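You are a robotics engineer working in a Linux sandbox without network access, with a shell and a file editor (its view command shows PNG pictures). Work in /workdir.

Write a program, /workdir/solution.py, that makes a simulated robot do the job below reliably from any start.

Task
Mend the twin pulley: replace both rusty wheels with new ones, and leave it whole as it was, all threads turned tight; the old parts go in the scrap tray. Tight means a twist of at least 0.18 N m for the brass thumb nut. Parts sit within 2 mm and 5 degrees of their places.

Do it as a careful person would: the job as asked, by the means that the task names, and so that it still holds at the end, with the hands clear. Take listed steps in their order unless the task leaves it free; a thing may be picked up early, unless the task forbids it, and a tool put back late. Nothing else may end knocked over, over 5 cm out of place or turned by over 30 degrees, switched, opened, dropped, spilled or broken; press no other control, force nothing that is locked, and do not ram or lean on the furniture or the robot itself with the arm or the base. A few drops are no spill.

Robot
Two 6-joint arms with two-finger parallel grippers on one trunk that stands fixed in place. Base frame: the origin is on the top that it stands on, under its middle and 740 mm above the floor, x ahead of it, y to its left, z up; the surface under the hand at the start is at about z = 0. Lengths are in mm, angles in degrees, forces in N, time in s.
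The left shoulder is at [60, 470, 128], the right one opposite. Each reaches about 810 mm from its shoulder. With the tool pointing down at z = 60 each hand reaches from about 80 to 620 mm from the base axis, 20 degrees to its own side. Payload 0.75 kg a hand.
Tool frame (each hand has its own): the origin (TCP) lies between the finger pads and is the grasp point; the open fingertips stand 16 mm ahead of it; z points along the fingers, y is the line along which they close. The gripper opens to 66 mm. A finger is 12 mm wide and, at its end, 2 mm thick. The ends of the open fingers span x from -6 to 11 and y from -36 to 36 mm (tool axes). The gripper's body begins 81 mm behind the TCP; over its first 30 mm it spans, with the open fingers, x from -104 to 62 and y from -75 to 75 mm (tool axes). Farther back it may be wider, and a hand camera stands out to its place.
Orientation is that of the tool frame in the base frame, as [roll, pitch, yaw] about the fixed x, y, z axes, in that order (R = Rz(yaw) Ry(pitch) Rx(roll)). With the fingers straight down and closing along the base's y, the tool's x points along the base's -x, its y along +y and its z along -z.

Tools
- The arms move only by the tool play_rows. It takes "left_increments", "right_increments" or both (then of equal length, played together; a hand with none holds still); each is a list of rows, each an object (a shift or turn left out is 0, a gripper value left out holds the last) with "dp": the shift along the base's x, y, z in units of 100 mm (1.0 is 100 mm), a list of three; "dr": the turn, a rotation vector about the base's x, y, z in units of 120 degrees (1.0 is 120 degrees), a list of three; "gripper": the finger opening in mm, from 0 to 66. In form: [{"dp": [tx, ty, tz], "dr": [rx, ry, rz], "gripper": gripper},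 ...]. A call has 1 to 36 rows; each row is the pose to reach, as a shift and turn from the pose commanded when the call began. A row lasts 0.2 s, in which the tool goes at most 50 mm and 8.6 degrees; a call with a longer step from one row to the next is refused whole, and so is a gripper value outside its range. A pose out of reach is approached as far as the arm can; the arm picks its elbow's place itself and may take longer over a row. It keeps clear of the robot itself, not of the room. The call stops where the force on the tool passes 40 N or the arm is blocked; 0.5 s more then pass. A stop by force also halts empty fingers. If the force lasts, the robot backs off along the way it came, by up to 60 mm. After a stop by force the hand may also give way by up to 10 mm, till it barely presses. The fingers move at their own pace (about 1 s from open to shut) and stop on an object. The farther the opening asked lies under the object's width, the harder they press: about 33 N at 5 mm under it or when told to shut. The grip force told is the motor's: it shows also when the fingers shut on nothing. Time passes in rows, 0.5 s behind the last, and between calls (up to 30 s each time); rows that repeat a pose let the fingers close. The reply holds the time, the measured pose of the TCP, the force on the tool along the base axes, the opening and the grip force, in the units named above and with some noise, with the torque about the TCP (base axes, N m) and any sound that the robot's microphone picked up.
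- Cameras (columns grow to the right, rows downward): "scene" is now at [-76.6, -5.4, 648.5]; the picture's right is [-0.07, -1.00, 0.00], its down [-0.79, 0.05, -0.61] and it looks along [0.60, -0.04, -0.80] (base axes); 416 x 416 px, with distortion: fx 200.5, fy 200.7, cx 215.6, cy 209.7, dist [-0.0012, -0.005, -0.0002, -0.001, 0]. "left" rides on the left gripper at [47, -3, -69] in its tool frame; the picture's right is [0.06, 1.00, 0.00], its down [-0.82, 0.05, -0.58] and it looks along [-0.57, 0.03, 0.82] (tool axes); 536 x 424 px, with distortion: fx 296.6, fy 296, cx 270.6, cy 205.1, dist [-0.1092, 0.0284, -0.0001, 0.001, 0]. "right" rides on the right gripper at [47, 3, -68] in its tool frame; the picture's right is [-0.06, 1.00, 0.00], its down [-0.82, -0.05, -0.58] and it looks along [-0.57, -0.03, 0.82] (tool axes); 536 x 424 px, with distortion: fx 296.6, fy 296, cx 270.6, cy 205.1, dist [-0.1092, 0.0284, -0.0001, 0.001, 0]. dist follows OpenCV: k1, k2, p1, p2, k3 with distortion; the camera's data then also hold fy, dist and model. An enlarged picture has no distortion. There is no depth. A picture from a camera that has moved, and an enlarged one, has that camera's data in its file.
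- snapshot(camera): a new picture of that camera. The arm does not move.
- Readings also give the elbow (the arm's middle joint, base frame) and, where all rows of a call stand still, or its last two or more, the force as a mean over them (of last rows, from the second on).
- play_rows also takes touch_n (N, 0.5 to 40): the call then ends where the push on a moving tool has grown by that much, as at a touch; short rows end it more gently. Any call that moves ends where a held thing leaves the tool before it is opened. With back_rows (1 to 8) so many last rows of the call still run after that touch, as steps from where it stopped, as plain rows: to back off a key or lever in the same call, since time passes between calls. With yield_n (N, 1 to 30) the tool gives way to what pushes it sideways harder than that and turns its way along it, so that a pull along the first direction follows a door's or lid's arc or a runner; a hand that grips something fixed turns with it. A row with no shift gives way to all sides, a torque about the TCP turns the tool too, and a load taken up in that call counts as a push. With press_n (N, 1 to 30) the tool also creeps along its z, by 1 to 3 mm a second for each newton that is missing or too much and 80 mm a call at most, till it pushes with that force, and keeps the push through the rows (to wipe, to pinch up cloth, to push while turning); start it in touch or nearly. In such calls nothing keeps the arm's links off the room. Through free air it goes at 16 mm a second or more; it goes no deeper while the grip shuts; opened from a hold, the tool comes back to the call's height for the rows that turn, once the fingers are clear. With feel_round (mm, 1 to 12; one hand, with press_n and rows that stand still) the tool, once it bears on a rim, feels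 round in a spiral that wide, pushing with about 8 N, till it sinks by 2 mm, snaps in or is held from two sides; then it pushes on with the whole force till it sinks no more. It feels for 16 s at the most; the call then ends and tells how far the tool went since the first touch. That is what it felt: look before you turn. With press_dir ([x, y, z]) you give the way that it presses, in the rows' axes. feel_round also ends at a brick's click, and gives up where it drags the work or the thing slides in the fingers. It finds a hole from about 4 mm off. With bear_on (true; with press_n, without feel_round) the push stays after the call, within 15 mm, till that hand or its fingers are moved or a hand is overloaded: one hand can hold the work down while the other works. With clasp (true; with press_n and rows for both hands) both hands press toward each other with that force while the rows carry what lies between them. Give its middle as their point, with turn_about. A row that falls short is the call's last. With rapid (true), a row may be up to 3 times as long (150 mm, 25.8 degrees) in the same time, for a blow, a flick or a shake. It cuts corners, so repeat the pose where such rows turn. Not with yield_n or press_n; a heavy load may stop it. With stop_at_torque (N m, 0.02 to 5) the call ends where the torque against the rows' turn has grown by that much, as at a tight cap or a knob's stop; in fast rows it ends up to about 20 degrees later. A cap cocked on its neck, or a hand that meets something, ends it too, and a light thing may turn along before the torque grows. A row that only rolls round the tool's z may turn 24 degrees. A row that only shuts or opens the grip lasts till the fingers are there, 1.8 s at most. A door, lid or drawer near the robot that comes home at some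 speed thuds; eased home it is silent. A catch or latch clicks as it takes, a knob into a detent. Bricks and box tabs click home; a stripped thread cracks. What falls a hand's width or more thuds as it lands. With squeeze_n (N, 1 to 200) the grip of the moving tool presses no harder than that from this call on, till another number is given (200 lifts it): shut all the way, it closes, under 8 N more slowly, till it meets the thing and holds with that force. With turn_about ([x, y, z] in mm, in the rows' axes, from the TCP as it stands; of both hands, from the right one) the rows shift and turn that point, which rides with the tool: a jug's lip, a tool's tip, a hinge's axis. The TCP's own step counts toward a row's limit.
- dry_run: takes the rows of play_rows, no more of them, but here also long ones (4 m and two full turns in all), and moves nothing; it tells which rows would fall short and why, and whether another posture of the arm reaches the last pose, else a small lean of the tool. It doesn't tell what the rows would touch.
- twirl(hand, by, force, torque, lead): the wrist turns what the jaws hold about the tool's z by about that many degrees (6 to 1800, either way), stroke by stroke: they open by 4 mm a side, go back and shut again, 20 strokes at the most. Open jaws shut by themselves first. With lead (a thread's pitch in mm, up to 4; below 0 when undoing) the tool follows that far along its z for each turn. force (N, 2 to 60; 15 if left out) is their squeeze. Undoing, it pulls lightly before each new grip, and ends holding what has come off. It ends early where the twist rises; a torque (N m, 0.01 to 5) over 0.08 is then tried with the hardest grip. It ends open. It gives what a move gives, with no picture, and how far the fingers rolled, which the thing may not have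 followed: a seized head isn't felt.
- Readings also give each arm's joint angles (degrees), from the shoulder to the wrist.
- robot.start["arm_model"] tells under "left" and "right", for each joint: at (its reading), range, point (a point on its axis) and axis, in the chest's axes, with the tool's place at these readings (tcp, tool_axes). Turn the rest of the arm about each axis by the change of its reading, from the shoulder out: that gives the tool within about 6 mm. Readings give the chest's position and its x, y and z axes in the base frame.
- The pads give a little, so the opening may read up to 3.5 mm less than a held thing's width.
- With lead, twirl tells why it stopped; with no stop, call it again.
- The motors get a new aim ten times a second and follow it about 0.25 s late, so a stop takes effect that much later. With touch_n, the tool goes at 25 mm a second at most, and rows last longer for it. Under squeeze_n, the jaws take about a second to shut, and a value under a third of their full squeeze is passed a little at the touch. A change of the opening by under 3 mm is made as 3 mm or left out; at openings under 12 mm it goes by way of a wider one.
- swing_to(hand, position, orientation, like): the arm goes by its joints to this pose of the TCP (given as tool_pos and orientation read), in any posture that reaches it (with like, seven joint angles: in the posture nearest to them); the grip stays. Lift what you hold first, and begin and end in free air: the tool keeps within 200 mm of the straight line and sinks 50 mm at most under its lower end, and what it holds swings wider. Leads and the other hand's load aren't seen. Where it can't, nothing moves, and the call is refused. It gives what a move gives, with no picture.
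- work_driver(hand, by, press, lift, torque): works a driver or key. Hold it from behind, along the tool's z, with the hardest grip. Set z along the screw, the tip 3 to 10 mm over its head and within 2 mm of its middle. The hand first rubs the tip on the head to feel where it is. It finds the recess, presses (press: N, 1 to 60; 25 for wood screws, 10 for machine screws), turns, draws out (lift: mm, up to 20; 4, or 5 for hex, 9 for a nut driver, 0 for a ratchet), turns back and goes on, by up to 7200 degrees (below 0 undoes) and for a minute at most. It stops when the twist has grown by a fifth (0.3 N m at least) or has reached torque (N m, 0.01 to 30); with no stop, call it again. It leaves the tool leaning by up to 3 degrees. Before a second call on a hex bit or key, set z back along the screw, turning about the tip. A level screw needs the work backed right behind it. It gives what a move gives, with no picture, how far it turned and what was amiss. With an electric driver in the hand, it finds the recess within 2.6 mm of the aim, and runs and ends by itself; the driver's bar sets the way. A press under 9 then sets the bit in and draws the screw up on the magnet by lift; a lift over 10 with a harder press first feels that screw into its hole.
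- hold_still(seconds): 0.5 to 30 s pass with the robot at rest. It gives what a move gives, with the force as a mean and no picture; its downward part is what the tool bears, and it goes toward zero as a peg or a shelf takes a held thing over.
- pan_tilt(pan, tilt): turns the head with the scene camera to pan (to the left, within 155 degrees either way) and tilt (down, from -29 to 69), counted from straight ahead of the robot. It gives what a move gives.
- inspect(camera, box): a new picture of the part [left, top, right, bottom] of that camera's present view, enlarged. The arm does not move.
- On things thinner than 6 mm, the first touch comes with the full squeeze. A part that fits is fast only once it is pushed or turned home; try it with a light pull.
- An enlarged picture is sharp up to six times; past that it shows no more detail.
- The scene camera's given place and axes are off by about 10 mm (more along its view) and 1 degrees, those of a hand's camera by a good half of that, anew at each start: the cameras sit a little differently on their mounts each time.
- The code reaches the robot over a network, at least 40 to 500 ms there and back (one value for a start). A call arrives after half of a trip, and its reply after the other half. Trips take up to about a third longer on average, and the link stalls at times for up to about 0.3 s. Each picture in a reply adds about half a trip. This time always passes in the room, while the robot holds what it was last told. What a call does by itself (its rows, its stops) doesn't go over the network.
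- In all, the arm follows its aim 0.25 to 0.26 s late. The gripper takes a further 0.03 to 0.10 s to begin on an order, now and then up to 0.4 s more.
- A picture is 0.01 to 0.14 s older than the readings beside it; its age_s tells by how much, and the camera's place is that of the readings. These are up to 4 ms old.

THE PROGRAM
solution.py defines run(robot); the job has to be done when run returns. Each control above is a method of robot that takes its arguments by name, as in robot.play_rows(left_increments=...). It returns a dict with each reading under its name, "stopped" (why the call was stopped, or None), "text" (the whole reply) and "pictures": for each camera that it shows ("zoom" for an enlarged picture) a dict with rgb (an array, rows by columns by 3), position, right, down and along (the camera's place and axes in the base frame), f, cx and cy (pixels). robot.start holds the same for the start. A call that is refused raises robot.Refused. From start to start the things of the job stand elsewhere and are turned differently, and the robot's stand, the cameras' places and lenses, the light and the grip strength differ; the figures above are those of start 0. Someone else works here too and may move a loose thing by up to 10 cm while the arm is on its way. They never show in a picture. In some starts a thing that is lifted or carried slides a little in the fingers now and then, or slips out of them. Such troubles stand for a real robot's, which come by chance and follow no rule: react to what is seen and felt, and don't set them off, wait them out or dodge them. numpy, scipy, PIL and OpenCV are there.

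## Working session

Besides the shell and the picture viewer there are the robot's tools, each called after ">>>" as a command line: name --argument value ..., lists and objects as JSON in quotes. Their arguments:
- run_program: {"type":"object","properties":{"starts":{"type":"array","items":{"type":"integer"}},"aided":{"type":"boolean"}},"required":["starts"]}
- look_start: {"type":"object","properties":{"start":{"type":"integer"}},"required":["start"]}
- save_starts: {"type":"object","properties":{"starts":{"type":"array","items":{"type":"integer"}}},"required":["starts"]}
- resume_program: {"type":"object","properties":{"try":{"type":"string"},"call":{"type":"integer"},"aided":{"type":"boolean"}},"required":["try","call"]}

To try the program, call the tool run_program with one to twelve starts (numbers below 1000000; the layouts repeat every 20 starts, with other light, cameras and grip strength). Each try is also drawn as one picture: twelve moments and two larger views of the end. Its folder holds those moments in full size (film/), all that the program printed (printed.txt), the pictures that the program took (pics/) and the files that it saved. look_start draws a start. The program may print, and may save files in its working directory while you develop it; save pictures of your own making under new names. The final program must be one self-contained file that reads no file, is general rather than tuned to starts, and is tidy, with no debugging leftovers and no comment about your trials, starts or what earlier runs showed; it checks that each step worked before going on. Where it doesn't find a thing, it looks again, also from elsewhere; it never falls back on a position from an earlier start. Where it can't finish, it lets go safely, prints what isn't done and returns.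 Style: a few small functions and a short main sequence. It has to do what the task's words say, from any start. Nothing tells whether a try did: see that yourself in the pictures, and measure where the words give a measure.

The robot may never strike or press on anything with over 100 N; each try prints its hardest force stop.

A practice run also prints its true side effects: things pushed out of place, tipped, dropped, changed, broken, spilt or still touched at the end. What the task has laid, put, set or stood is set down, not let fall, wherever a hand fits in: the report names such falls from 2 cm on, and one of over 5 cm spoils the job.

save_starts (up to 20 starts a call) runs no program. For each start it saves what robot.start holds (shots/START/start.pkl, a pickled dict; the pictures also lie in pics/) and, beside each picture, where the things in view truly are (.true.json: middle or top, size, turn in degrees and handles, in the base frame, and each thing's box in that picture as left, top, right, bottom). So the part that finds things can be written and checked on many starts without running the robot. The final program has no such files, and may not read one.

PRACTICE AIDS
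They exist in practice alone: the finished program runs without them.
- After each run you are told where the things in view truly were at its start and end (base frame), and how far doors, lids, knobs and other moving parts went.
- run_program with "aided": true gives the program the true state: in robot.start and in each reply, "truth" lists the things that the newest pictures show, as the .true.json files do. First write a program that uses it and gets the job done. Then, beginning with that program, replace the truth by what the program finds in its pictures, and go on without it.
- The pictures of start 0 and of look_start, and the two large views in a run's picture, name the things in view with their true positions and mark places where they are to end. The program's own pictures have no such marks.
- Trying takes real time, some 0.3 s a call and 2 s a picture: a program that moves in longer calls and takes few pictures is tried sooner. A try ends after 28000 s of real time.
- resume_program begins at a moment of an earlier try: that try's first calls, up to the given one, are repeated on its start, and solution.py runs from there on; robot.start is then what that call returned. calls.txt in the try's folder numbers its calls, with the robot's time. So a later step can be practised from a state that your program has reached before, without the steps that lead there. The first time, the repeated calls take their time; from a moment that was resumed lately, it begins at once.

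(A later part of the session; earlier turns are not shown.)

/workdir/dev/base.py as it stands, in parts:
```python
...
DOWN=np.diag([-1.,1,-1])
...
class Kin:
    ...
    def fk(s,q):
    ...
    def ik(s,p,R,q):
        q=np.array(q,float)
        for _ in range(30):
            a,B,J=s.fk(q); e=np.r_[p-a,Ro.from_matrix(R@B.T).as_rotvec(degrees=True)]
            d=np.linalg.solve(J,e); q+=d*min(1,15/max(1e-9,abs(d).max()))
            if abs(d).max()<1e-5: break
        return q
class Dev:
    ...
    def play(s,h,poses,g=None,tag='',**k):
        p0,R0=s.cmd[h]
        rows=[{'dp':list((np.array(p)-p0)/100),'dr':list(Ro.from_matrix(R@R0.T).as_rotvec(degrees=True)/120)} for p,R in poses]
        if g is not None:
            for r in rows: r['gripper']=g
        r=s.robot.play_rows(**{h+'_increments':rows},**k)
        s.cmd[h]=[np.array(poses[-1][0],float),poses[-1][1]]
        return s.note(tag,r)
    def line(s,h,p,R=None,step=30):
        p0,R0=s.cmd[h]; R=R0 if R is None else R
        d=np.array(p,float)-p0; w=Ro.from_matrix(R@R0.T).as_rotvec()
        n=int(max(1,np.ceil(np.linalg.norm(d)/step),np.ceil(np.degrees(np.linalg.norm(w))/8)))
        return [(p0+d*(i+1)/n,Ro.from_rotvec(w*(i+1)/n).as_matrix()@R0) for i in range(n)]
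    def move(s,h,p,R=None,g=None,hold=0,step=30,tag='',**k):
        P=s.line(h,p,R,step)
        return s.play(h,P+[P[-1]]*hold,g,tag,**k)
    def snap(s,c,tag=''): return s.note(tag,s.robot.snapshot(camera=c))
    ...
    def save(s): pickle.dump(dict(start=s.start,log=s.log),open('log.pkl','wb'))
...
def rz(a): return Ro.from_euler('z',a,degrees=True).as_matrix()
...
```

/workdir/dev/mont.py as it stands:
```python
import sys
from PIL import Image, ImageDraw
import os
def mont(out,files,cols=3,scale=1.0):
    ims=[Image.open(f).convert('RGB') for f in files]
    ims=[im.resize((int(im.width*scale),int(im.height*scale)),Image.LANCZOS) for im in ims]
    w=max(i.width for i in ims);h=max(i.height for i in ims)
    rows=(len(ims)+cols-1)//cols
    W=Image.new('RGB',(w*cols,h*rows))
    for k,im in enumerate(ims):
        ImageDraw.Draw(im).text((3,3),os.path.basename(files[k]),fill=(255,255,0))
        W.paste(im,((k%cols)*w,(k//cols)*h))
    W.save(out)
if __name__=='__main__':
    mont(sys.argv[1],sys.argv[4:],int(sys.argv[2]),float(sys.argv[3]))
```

View /workdir/dev/m.png

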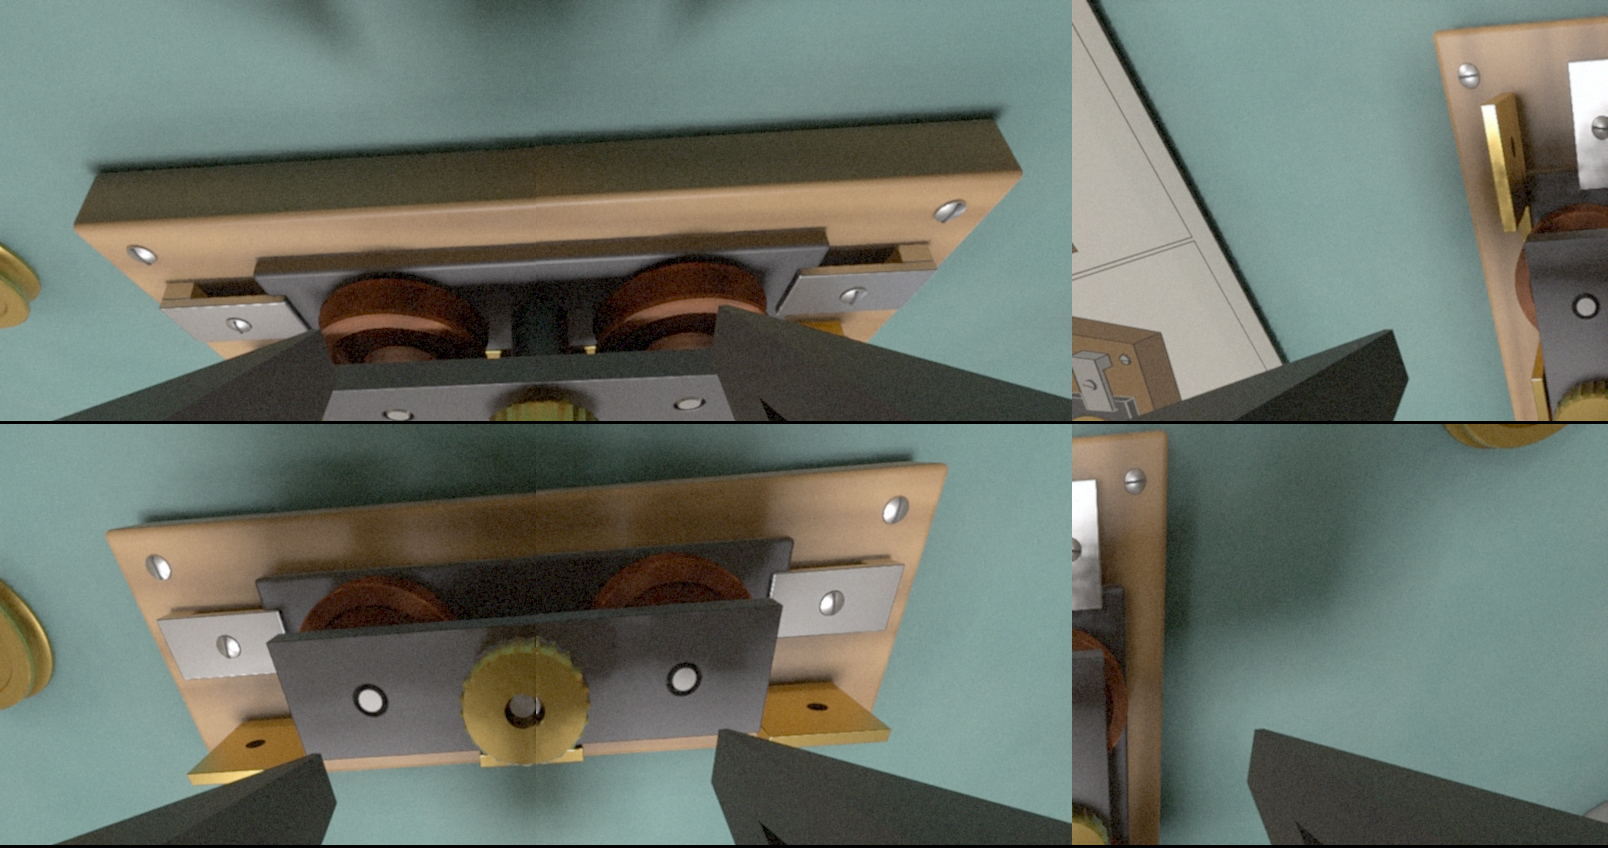

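```bash
cd /workdir; cat > dev/vis.py <<'EOF'
import numpy as np, cv2
from scipy.spatial.transform import Rotation as Ro

def pose(p=(0,0,0),R=np.eye(3)):
    T=np.eye(4); T[:3,:3]=R; T[:3,3]=p; return T
inv=np.linalg.inv
def apply(T,P): return np.asarray(P,float)@T[:3,:3].T+T[:3,3]
def twist(v): return pose(v[:3],Ro.from_rotvec(v[3:],degrees=True).as_matrix())
def untwist(T): return np.r_[T[:3,3],Ro.from_matrix(T[:3,:3]).as_rotvec(degrees=True)]

class View:
    def __init__(s,pic):
        s.rgb=np.asarray(pic['rgb'])
        u,_,v=np.linalg.svd(np.array([pic['right'],pic['down'],pic['along']],float).T)
        s.T=pose(pic['position'],u@v)
        s.f=np.array([pic['f'],pic.get('fy',pic['f'])]); s.c=np.array([pic['cx'],pic['cy']])
        s.dist=np.array(pic.get('dist',np.zeros(5)),float)
        s.tone=cv2.GaussianBlur(np.sqrt(s.rgb.astype(np.float32)+6)*16,(0,0),0.8)
        s.size=np.array(s.rgb.shape[1::-1])
    def project(s,P):
        z=np.maximum(P[...,2],1.0); x,y=P[...,0]/z,P[...,1]/z
        k1,k2,p1,p2=s.dist[:4]; r=np.minimum(x*x+y*y,2.0); g=1+k1*r+k2*r*r
        return np.stack([x*g+2*p1*x*y+p2*(r+2*x*x),y*g+p1*(r+2*y*y)+2*p2*x*y],-1)*s.f+s.c
    def rays(s,px):
        K=np.array([[s.f[0],0,s.c[0]],[0,s.f[1],s.c[1]],[0,0,1]])
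        n=cv2.undistortPoints(np.array(px,float).reshape(-1,1,2),K,s.dist).reshape(-1,2)
        return np.c_[n,np.ones(len(n))]
    def sample(s,px):
        px=px.astype(np.float32); return cv2.remap(s.tone,px[...,0],px[...,1],cv2.INTER_LINEAR,borderMode=cv2.BORDER_REPLICATE)

def seg(a,b,n):
    a,b=np.array(a,float),np.array(b,float); t=(np.arange(n)+1)/(n+1)
    return np.c_[a+t[:,None]*(b-a),np.tile((b-a)/np.linalg.norm(b-a),(n,1))]
def ring(x,y,z,r,n):
    a=(np.arange(n)+.5)*2*np.pi/n; c,s=np.cos(a),np.sin(a)
    return np.c_[x+r*c,y+r*s,z+0*a,-s,c,0*a]
def hidden(eye,P,boxes,cyls,eps=0.4):
    D=eye-P; D=np.where(abs(D)<1e-9,1e-9,D); hit=np.zeros(len(P),bool)
    for b in boxes:
        lo,hi=np.array(b[0::2])+eps,np.array(b[1::2])-eps
        t0,t1=(lo-P)/D,(hi-P)/D
        hit|=np.maximum(np.minimum(t0,t1).max(1),0)<np.minimum(np.maximum(t0,t1).min(1),1)
    for x,y,r,z0,z1 in cyls:
        Q=P[:,:2]-(x,y); a=(D[:,:2]**2).sum(1); b=(Q*D[:,:2]).sum(1)/a
        disc=b*b-((Q**2).sum(1)-(r-eps)**2)/a; w=np.sqrt(np.maximum(disc,0))
        t0,t1=(z0+eps-P[:,2])/D[:,2],(z1-eps-P[:,2])/D[:,2]
        hit|=np.maximum(np.maximum(-b-w,np.minimum(t0,t1)),0)<np.minimum(np.minimum(-b+w,np.maximum(t0,t1)),1)
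    return hit
def normals(view,T,E):
    a=view.project(apply(T,E[:,:3])); d=view.project(apply(T,E[:,:3]+0.1*E[:,3:]))-a
    d/=np.linalg.norm(d,axis=1)[:,None]+1e-12
    return a,np.c_[-d[:,1],d[:,0]]
def search(view,a,n,reach):
    s=np.arange(-reach-1,reach+1.01,0.5); t=np.c_[n[:,1],-n[:,0]]
    prof=sum(view.sample(a[:,None]+s[None,:,None]*n[:,None]+k*t[:,None]) for k in (-2,-1,0,1,2))/5
    g=np.linalg.norm(prof[:,2:]-prof[:,:-2],axis=2); s=s[1:-1]
    peak=(g[:,1:-1]>=g[:,2:])&(g[:,1:-1]>g[:,:-2])
    score=peak*np.sqrt(g[:,1:-1])*np.exp(-0.5*(s[1:-1]/(0.8*reach))**2)
    i=score.argmax(1)+1; k=np.arange(len(a)); l,m,r=g[k,i-1],g[k,i],g[k,i+1]
    return s[i]+0.25*(l-r)/np.minimum(l-2*m+r,-1e-6),m*(score.max(1)>0)
EOF
cat > dev/fitmodel.py <<'EOF'
import sys,pickle; sys.path.insert(0,'dev')
from vis import *
from scipy.optimize import least_squares
np.set_printoptions(precision=2,suppress=True,linewidth=200)
PAR=dict(bx0=-39,bx1=39,by=115,bz=18,px0=-25,px1=17,py=74.5,pz=25,cx0=-17,cx1=1,cy0=69,cy1=105,cz=28,tx0=20,tx1=23,ty0=65,ty1=97,tz=52,my=14,mz=52,hr=4,vx=16.5,vy=62)
def boxedges(b,step,top=True,vert=False,bottom=False):
    x0,x1,y0,y1,z0,z1=b; C=[(x0,y0),(x1,y0),(x1,y1),(x0,y1)]; E=[]
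    for i in range(4):
        a,c=C[i],C[(i+1)%4]; n=step[i%2]
        if top and n: E.append(seg((*a,z1),(*c,z1),n))
        if bottom and n: E.append(seg((*a,z0),(*c,z0),n))
        if vert: E.append(seg((*a,z1-vert),(*a,z1),5))
    return E
def model(p):
    g=type('o',(),p)
    board=(g.bx0,g.bx1,-g.by,g.by,0,g.bz); base=(g.px0,g.px1,-g.py,g.py,g.bz,g.pz)
    cl=[(g.cx0,g.cx1,g.cy0,g.cy1,g.cz-3,g.cz),(g.cx0,g.cx1,-g.cy1,-g.cy0,g.cz-3,g.cz)]
    tabs=[(g.tx0,g.tx1,g.ty0,g.ty1,g.bz,g.tz),(g.tx0,g.tx1,-g.ty1,-g.ty0,g.bz,g.tz),(g.tx0,g.tx1,-g.my,g.my,g.bz,g.mz)]
    cover=(-g.vx,g.vx,-g.vy,g.vy,49,57)
    E=boxedges(board,(20,50))+boxedges(base,(10,30))+boxedges(cover,(10,30))
    for b in cl: E+=boxedges(b,(6,10))
    for b in tabs: E+=boxedges(b,(0,10),vert=20)
    E+=[ring(0,y,57,g.hr,16) for y in(-40,40)]+[ring(0,0,71,4,16),ring(0,0,71,14.6,30)]
    return np.vstack(E),[board,base,cover]+cl+tabs,[(0,0,15,57,71),(0,40,25,28,40),(0,-40,25,28,40)]
def fingermask(v):
    m=np.zeros((424,536),np.uint8)
    cv2.fillPoly(m,[np.array([(0,210),(152,157),(163,188),(86,424),(0,424)]),np.array([(536,192),(367,143),(358,177),(440,424),(536,424)])],1); return m
def visible(v,T,E,B,C):
    a,n=normals(v,T,E); ok=(a>4).all(1)&(a<v.size-5).all(1)&~hidden(inv(T)[:3,3],E[:,:3],B,C)
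    if v.mask is not None:
        i=np.clip(a.astype(int),0,v.size-1); ok&=v.mask[i[:,1],i[:,0]]==0
    return ok
def draw(v,T,E,ok,name,k=2):
    im=cv2.resize((255*(v.rgb/255.)**.7).astype('uint8')[...,::-1],None,fx=k,fy=k,interpolation=cv2.INTER_CUBIC)
    for p in v.project(apply(T,E[ok,:3])): cv2.circle(im,tuple(np.round((p+.5)*k-.5).astype(int)),1,(0,0,255),-1)
    cv2.imwrite(name,im)
def track(v,T,E,B,C,reaches=(25,16,10,6,4,3,3)):
    for R in reaches:
        e=E[visible(v,T,E,B,C)]; a,n=normals(v,T,e); d,g=search(v,a,n,R); w0=np.clip(g/8,0,1)
        J=np.stack([((v.project(apply(T@twist(np.eye(6)[i]*.01),e[:,:3]))-a)*n).sum(1)/.01 for i in range(6)],1)
        x=np.zeros(6)
        for _ in range(8):
            w=w0/(1+((d-J@x)/(R/5))**2); x=np.linalg.solve((J.T*w)@J+np.eye(6)*R*.05,(J.T*w)@d)
        T=T@twist(x)
    r=d-J@x
    return T,np.mean((abs(r)<1)&(g>3)),len(e)
if __name__=='__main__':
    L=pickle.load(open('runs/006_start0/log.pkl','rb')); V=[]
    for e in L['log']:
        pics=e['r']['pictures']
        if 'right' in pics: v=View(pics['right']); v.mask=fingermask(v); V.append(v)
    v=View([e for e in L['log'] if 'zoom' in e['r']['pictures']][0]['r']['pictures']['zoom']); v.mask=None; V.append(v)
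    W=pose((290,-80,0)); E,B,C=model(PAR); Ts=[]
    for i,v in enumerate(V):
        T,q,n=track(v,inv(v.T)@W,E,B,C); Ts.append(T); print(i,round(q,2),n,untwist(inv(v.T)@W@inv(T)))
    keys=list(PAR)
    for it in range(3):
        obs=[]; E,B,C=model(PAR)
        for v,T in zip(V,Ts):
            ok=visible(v,T,E,B,C); a,n=normals(v,T,E[ok]); d,g=search(v,a,n,5-it); obs.append((ok,a+d[:,None]*n,n,np.clip(g/8,0,1)))
        def res(x):
            E=model(dict(zip(keys,x)))[0]
            return np.concatenate([((v.project(apply(T@twist(x[len(keys)+6*i:][:6]),E[o[0],:3]))-o[1])*o[2]).sum(1)*o[3] for i,(v,T,o) in enumerate(zip(V,Ts,obs))]+[(x[:len(keys)]-x0[:len(keys)])*.1])
        x0=np.r_[[PAR[k] for k in keys],np.zeros(6*len(V))]
        s=least_squares(res,x0,loss='cauchy',f_scale=.5,max_nfev=15)
        PAR=dict(zip(keys,s.x)); Ts=[T@twist(s.x[len(keys)+6*i:][:6]) for i,T in enumerate(Ts)]
        print({k:round(float(a),2) for k,a in PAR.items()},np.median(abs(s.fun)))
    E,B,C=model(PAR)
    for i,(v,T) in enumerate(zip(V,Ts)):
        T,q,n=track(v,T,E,B,C,(3,3)); print(i,round(q,2),n,'cam err (world)',(W@inv(T))[:3,3]-v.T[:3,3],untwist(W@inv(T)@inv(v.T))[3:]); draw(v,T,E,visible(v,T,E,B,C),f'dev/o{i}.png')
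EOF
python3 dev/fitmodel.py; python3 dev/mont.py dev/m.png 2 0.75 dev/o1.png dev/o2.png dev/o4.png dev/o6.png
```

```text
0 0.76 362 [ 3.92 -3.35  2.41 -0.75  0.22  0.66]
1 0.61 385 [ 3.17 -8.59  1.25 -2.93  0.44  0.73]
2 0.68 302 [ 5.43 -0.14  1.16  0.53 -0.38  0.55]
3 0.71 458 [ 8.01 -0.3   2.41 -0.1  -1.4  -0.54]
4 0.56 403 [ 4.93 -0.2   5.77 -0.22 -0.41 -0.04]
5 0.69 275 [ 8.33  0.55  2.47  0.19 -1.61 -0.81]
6 0.65 260 [10.09 -4.16  1.13 -1.68 -2.03 -1.12]
7 0.66 251 [-0.74 -2.98  0.81 -0.62  1.91  2.03]
8 0.62 241 [0.82 0.97 2.08 1.33 1.07 1.34]
9 0.61 391 [0.66 0.21 2.04 0.84 1.1  1.29]
10 0.71 428 [ 4.36  9.36  2.44  0.94 -0.06  0.23]
{'bx0': -40.04, 'bx1': 39.45, 'by': 114.67, 'bz': 20.1, 'px0': -26.02, 'px1': 16.39, 'py': 75.03, 'pz': 26.41, 'cx0': -17.87, 'cx1': -0.18, 'cy0': 69.19, 'cy1': 104.82, 'cz': 29.47, 'tx0': 18.22, 'tx1': 21.89, 'ty0': 65.39, 'ty1': 97.76, 'tz': 56.37, 'my': 13.83, 'mz': 56.68, 'hr': 2.97, 'vx': 16.52, 'vy': 61.99} 0.3234484164894367
{'bx0': -40.08, 'bx1': 39.62, 'by': 114.68, 'bz': 20.14, 'px0': -26.07, 'px1': 16.48, 'py': 75.1, 'pz': 26.39, 'cx0': -17.91, 'cx1': -0.25, 'cy0': 69.25, 'cy1': 104.85, 'cz': 29.41, 'tx0': 18.12, 'tx1': 21.83, 'ty0': 65.36, 'ty1': 97.82, 'tz': 56.56, 'my': 13.83, 'mz': 56.74, 'hr': 2.93, 'vx': 16.46, 'vy': 61.94} 0.2639703177650182
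{'bx0': -40.06, 'bx1': 39.64, 'by': 114.72, 'bz': 20.11, 'px0': -26.06, 'px1': 16.53, 'py': 75.07, 'pz': 26.37, 'cx0': -17.91, 'cx1': -0.25, 'cy0': 69.26, 'cy1': 104.87, 'cz': 29.39, 'tx0': 18.12, 'tx1': 21.83, 'ty0': 65.36, 'ty1': 97.85, 'tz': 56.58, 'my': 13.82, 'mz': 56.73, 'hr': 2.94, 'vx': 16.46, 'vy': 61.94} 0.2630760041220294
0 0.86 373 cam err (world) [ 0.9   4.41 -1.72] [ 0.42  0.09 -0.44]
1 0.78 394 cam err (world) [-0.77  4.52 -2.89] [ 0.4  -0.53 -0.42]
2 0.88 304 cam err (world) [ 1.8   4.66 -0.57] [ 0.73  0.47 -0.2 ]
3 0.93 463 cam err (world) [-3.94  0.16 -2.68] [ 0.52  0.1  -0.35]
4 0.92 407 cam err (world) [-4.33  0.44 -2.6 ] [ 0.55  0.1  -0.32]
5 0.87 280 cam err (world) [-4.83  1.14 -2.18] [ 0.37 -0.01 -0.36]
6 0.87 271 cam err (world) [-3.73  3.57 -2.9 ] [ 0.51 -0.41 -0.43]
7 0.9 274 cam err (world) [ 1.88  2.58 -2.33] [ 0.42 -0.51 -0.31]
8 0.87 243 cam err (world) [ 3.92 -0.68 -1.98] [ 0.48  0.01 -0.4 ]
9 0.92 395 cam err (world) [ 4.19 -0.28 -2.08] [ 0.32  0.12 -0.36]
10 0.91 435 cam err (world) [-3.91 -1.25 -5.54] [-0.06 -0.69 -0.27]
```

View /workdir/dev/m.png

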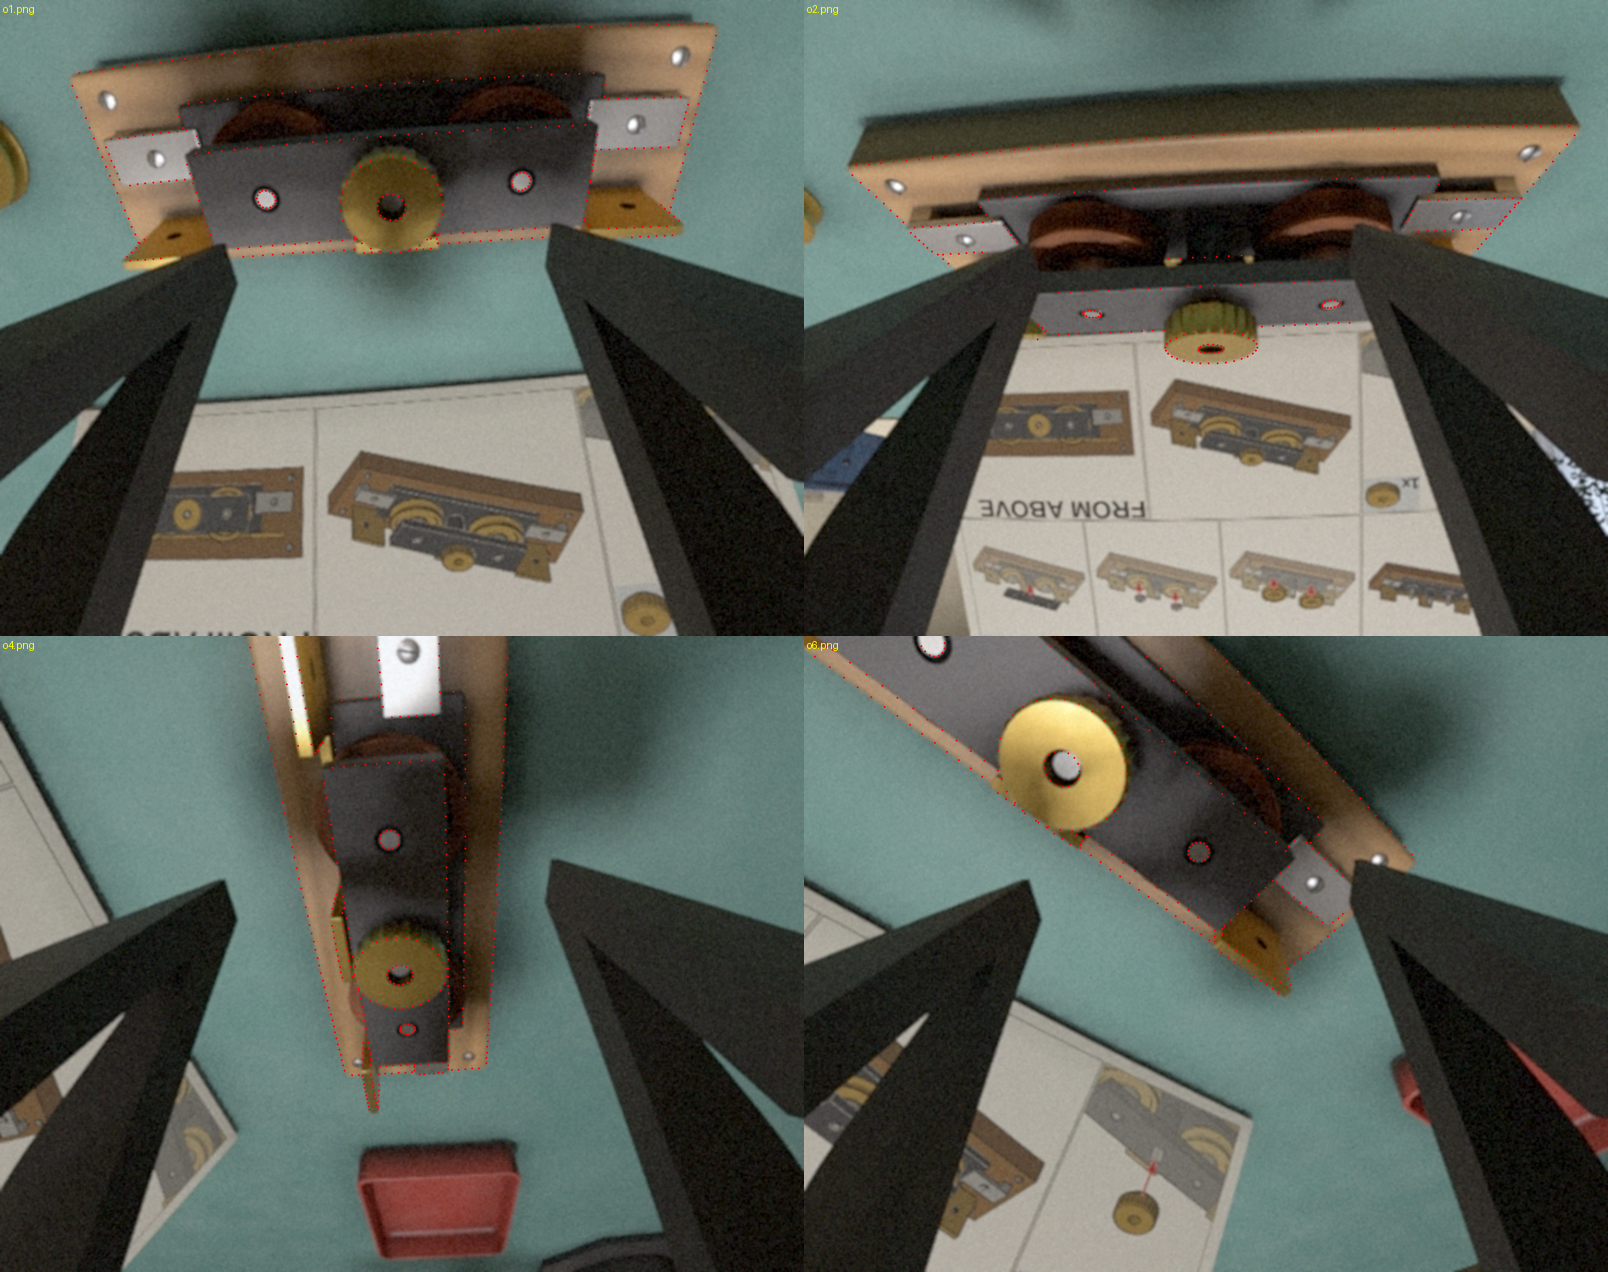

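```bash
cd /workdir; cat > dev/fing.py <<'EOF'
import sys,pickle,json; sys.path.insert(0,'dev')
from vis import *
from PIL import Image
np.set_printoptions(precision=2,suppress=True,linewidth=200)
ims=[]
for f in ('runs/006_start0/pics/042_right','runs/003_start0/pics/054_right','runs/003_start0/pics/056_right','shots/3/pics/000_left'):
    a=np.array(Image.open(f+'.png').convert('RGB'))/255.
    a=cv2.GaussianBlur(a,(0,0),.8)
    im=cv2.resize((255*np.clip(a*2.2,0,1)**0.7).astype('uint8')[100:424],None,fx=1.5,fy=1.5,interpolation=cv2.INTER_CUBIC)
    ims.append(im)
Image.fromarray(np.vstack([np.hstack(ims[:2]),np.hstack(ims[2:])])).save('dev/m.png')
EOF
python3 dev/fing.py
```

```text
(no output)
```

View /workdir/dev/m.png

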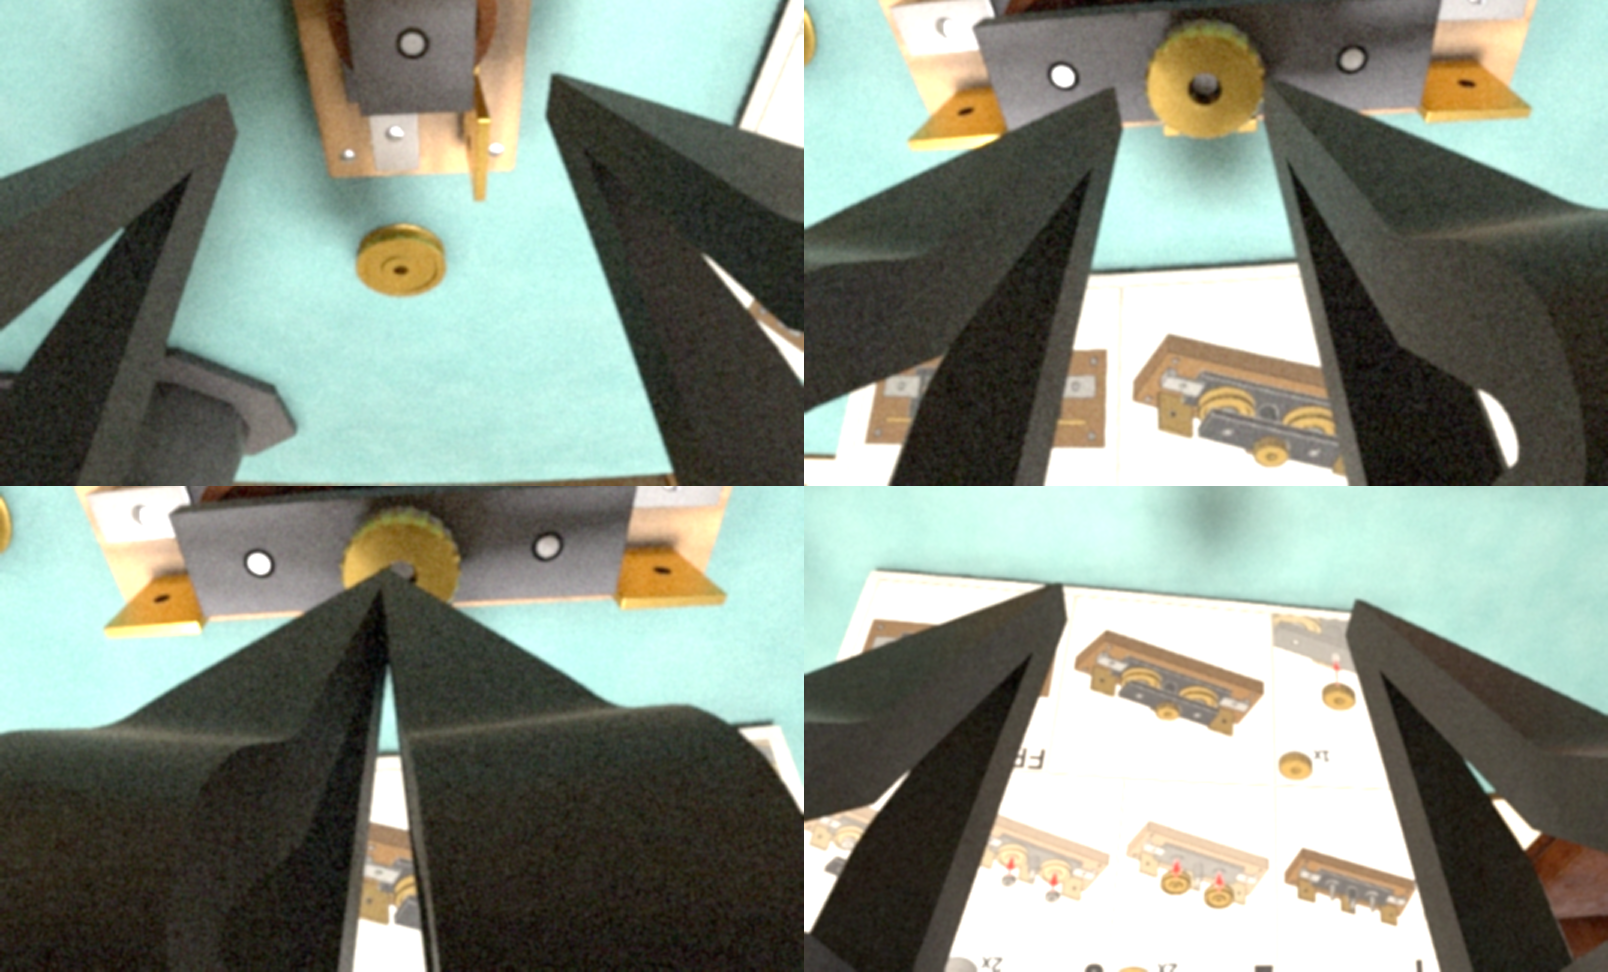

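```bash
cd /workdir; cat > dev/fing.py <<'EOF'
import sys,pickle,json; sys.path.insert(0,'dev')
from vis import *
from fitmodel import draw
from PIL import Image
from scipy.optimize import least_squares
np.set_printoptions(precision=2,suppress=True,linewidth=200)
def load(f):
    p=json.load(open(f+'.json')); p['rgb']=np.array(Image.open(f+'.png').convert('RGB')); return View(p)
V=[load(f) for f in ('runs/006_start0/pics/042_right','runs/003_start0/pics/054_right','runs/003_start0/pics/056_right')]
s=pickle.load(open('shots/0/start.pkl','rb'))
Tt=pose(s['right_tool_pos'],Ro.from_euler('xyz',s['right_orientation'],degrees=True).as_matrix())
M=inv(View(s['pictures']['right']).T)@Tt; print(inv(M))
# hand-picked: (view, side, kind, px)
def P(u,v,i): return np.array([(u-804*(i==1)+.5)/1.5-.5,(v-486*(i==2)+.5)/1.5-.5+100])
pts=[(0,-1,'ai',223,94),(0,-1,'b',236,132),(0,1,'ai',553,74),(0,1,'b',547,115),(0,-1,'ao',210,95),(0,1,'ao',567,74),
 (0,-1,'o',0,177),(0,1,'o',804,149),(0,-1,'f',122,486),(0,1,'f',683,486),(0,-1,'f',167,348),
 (1,-1,'ai',1114,88),(1,-1,'b',1120,127),(1,-1,'o',804,224),(1,1,'o',1570,202),(1,-1,'f',1047,486),(1,1,'f',1346,486),(1,-1,'f',1092,272),(1,1,'f',1297,263),
 (2,-1,'o',130,720),(2,1,'o',605,703),(2,-1,'f',355,970),(2,1,'f',425,970),(2,-1,'f',376,755),(2,1,'f',400,755)]
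def res(x):
    T=M@twist(x[:6]); a,b,c,e,t,zb,h1,h2,wd=x[6:]; r=[]
    for i,sd,k,u,v in pts:
        h=(33,h1,h2)[i]; px=P(u,v,i); pr=lambda p:V[i].project(apply(T,p))
        Q=dict(ai=(wd,sd*h,16),ao=(wd,sd*(h+t),16),b=(-wd,sd*h,zb))
        if k in Q: r+=list(pr(Q[k])-px)
        else:
            p0=np.array(Q['ao' if k=='o' else 'b']); d=np.array((a,sd*b,-1) if k=='o' else (-c,sd*e,-1))
            C=pr(p0+np.linspace(0,70,700)[:,None]*d); j=np.linalg.norm(C-px,axis=1).argmin().clip(0,698); tt=C[j+1]-C[j]; tt/=np.linalg.norm(tt)
            r.append((px-C[j])@[tt[1],-tt[0]])
    return np.r_[r,x[3:6]/.6,(zb-16)*3,(h1-15)*3,h2*1,(wd-6)*.5]
x=least_squares(res,np.r_[np.zeros(6),.3,.3,.2,0,2,16,15,0,6]); print(x.x,x.fun); print(inv(M@twist(x.x[:6])))
EOF
python3 dev/fing.py
```

```text
[[ -0.06  -0.82  -0.57  47.16]
 [  1.    -0.05  -0.03   3.14]
 [  0.    -0.57   0.82 -69.09]
 [  0.     0.     0.     1.  ]]
[ 4.72 -3.25 -5.17  0.25  0.05  0.03  0.22  0.37  0.36  0.09  2.87 16.1  15.01 -0.64  4.63] [ 0.24 -0.15 -0.21  0.12 -0.38  0.59 -0.04  0.3   0.01 -0.18 -0.16  0.17  0.52 -1.34  0.46  2.07  1.93 -0.02 -0.04  1.24  0.27 -2.54  0.17 -0.47 -1.07  1.04 -0.8   1.97  0.56 -0.94 -0.19 -0.81 -0.9
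  0.41  0.09  0.05  0.3   0.03 -0.64 -0.68]
[[ -0.06  -0.82  -0.57  42.5 ]
 [  1.    -0.05  -0.03   6.09]
 [ -0.    -0.57   0.82 -63.91]
 [  0.     0.     0.     1.  ]]
```

```bash
cd /workdir; cat > dev/e3.py <<'EOF'
def main(d,robot):
    T={t['name']:t for t in robot.start['truth']}
    P=np.array(T['pulley cover plate']['centre'])*[1,1,0]
    for h,s in (('right',1),('left',-1)):
        o='left' if h=='right' else 'right'
        d.move(o,[280,s*380,260],DOWN)
        d.move(h,[230,-s*250,200],DOWN)
        for g in (50,33,18,0,66):
            d.move(h,[230,-s*250,200],DOWN,g=g,hold=4); d.snap(h,tag=f'fing {h}')
        K=d.kin[h]; q=K.ik(*d.cmd[h],d.q(h))
        for a in (1,-1,1,-1):
            for sg in ([1,1,1,1,1,1],[1,-1,1,-1,1,-1]):
                p,R,_=K.fk(q+a*np.array(sg)*2.5); d.play(h,d.line(h,p,R,15),tag=f'band {h}')
        d.move(h,P+[0,0,200],DOWN)
        for yaw in (-90,-45,0,45,90):
            d.move(h,P+[0,0,125],rz(yaw*s)@DOWN,hold=1); d.snap(h,tag=f'eye {h}')
        d.move(h,P+[0,-s*20,100],DOWN,hold=1); d.snap(h,tag=f'eye {h}')
        for z in (80,70,64,58):
            r=d.move(h,P+[0,-s*5,z],DOWN,step=5,tag=f'down {h}'); d.snap(h,tag=f'touch {h}')
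        d.move(h,P+[0,0,200],DOWN)
EOF
cat dev/base.py dev/e3.py > solution.py
```

```text
(no output)
```

>>> run_program --starts '[1,2,5]' --aided true

```text
start 1: the program ran to its end; ended at 108 s after 84 calls; force stops 0; side effects: none; picture: runs/007_start1/film.png
truly, at the start (base frame, mm): new wheel middle [301.0, -316.0, 6.0], turned 97.0 degrees; new wheel middle [221.0, -216.0, 6.0], turned 111.0 degrees; pulley cover plate middle [290.0, 20.0, 53.0], turned -90.0 degrees; brass thumb nut middle [290.0, 20.0, 64.0], turned -90.0 degrees; rusty wheel middle [290.0, 60.0, 34.0], turned -90.0 degrees; rusty wheel middle [290.0, -20.0, 34.0], turned -90.0 degrees; scrap tray top [280.0, 330.0, 4.0], turned -90.0 degrees; leaflet middle [569.0, -46.0, 133.0], turned -91.0 degrees; scrap tray middle [280.0, 330.0, 14.0], turned -90.0 degrees
truly, at the end (base frame, mm): new wheel middle [301.0, -316.0, 6.0], turned 97.0 degrees; new wheel middle [221.0, -216.0, 6.0], turned 111.0 degrees; pulley cover plate middle [290.0, 20.0, 53.0], turned -90.0 degrees; brass thumb nut middle [290.0, 20.0, 64.0], turned -90.0 degrees; rusty wheel middle [290.0, 60.0, 34.0], turned -90.0 degrees; rusty wheel middle [290.0, -20.0, 34.0], turned -90.0 degrees; scrap tray top [280.0, 330.0, 4.0], turned -90.0 degrees; leaflet middle [569.0, -46.0, 133.0], turned -91.0 degrees; scrap tray middle [280.0, 330.0, 14.0], turned -90.0 degrees

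start 2: the program ran to its end; ended at 110 s after 84 calls; force stops 0; side effects: none; picture: runs/007_start2/film.png
truly, at the start (base frame, mm): new wheel middle [295.0, -340.0, 6.0], turned -172.0 degrees; new wheel middle [226.0, -261.0, 6.0], turned 148.0 degrees; pulley cover plate middle [240.0, -30.0, 53.0], turned -90.0 degrees; brass thumb nut middle [240.0, -30.0, 64.0], turned -90.0 degrees; rusty wheel middle [240.0, 10.0, 34.0], turned -90.0 degrees; rusty wheel middle [240.0, -70.0, 34.0], turned -90.0 degrees; scrap tray top [230.0, 280.0, 4.0], turned -90.0 degrees; leaflet middle [515.0, -62.0, 133.0], turned -74.0 degrees; scrap tray middle [230.0, 280.0, 14.0], turned -90.0 degrees
truly, at the end (base frame, mm): new wheel middle [295.0, -340.0, 6.0], turned -172.0 degrees; new wheel middle [226.0, -261.0, 6.0], turned 148.0 degrees; pulley cover plate middle [240.0, -30.0, 53.0], turned -90.0 degrees; brass thumb nut middle [240.0, -30.0, 64.0], turned -90.0 degrees; rusty wheel middle [240.0, 10.0, 34.0], turned -90.0 degrees; rusty wheel middle [240.0, -70.0, 34.0], turned -90.0 degrees; scrap tray top [230.0, 280.0, 4.0], turned -90.0 degrees; leaflet middle [515.0, -62.0, 133.0], turned -74.0 degrees; scrap tray middle [230.0, 280.0, 14.0], turned -90.0 degrees

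start 5: the program ran to its end; ended at 111 s after 84 calls; force stops 0; side effects: none; picture: runs/007_start5/film.png
truly, at the start (base frame, mm): new wheel middle [189.0, -32.0, 6.0], turned 54.0 degrees; new wheel middle [295.0, -272.0, 6.0], turned -42.0 degrees; pulley cover plate middle [290.0, 20.0, 53.0], turned -90.0 degrees; brass thumb nut middle [290.0, 20.0, 64.0], turned -90.0 degrees; rusty wheel middle [290.0, 60.0, 34.0], turned -90.0 degrees; rusty wheel middle [290.0, -20.0, 34.0], turned -90.0 degrees; scrap tray top [280.0, 330.0, 4.0], turned -90.0 degrees; leaflet middle [541.0, 55.0, 133.0], turned -83.0 degrees; scrap tray middle [280.0, 330.0, 14.0], turned -90.0 degrees
truly, at the end (base frame, mm): new wheel middle [189.0, -32.0, 6.0], turned 54.0 degrees; new wheel middle [295.0, -272.0, 6.0], turned -42.0 degrees; pulley cover plate middle [290.0, 20.0, 53.0], turned -90.0 degrees; brass thumb nut middle [290.0, 20.0, 64.0], turned -90.0 degrees; rusty wheel middle [290.0, 60.0, 34.0], turned -90.0 degrees; rusty wheel middle [290.0, -20.0, 34.0], turned -90.0 degrees; scrap tray top [280.0, 330.0, 4.0], turned -90.0 degrees; leaflet middle [541.0, 55.0, 133.0], turned -83.0 degrees; scrap tray middle [280.0, 330.0, 14.0], turned -90.0 degrees
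```

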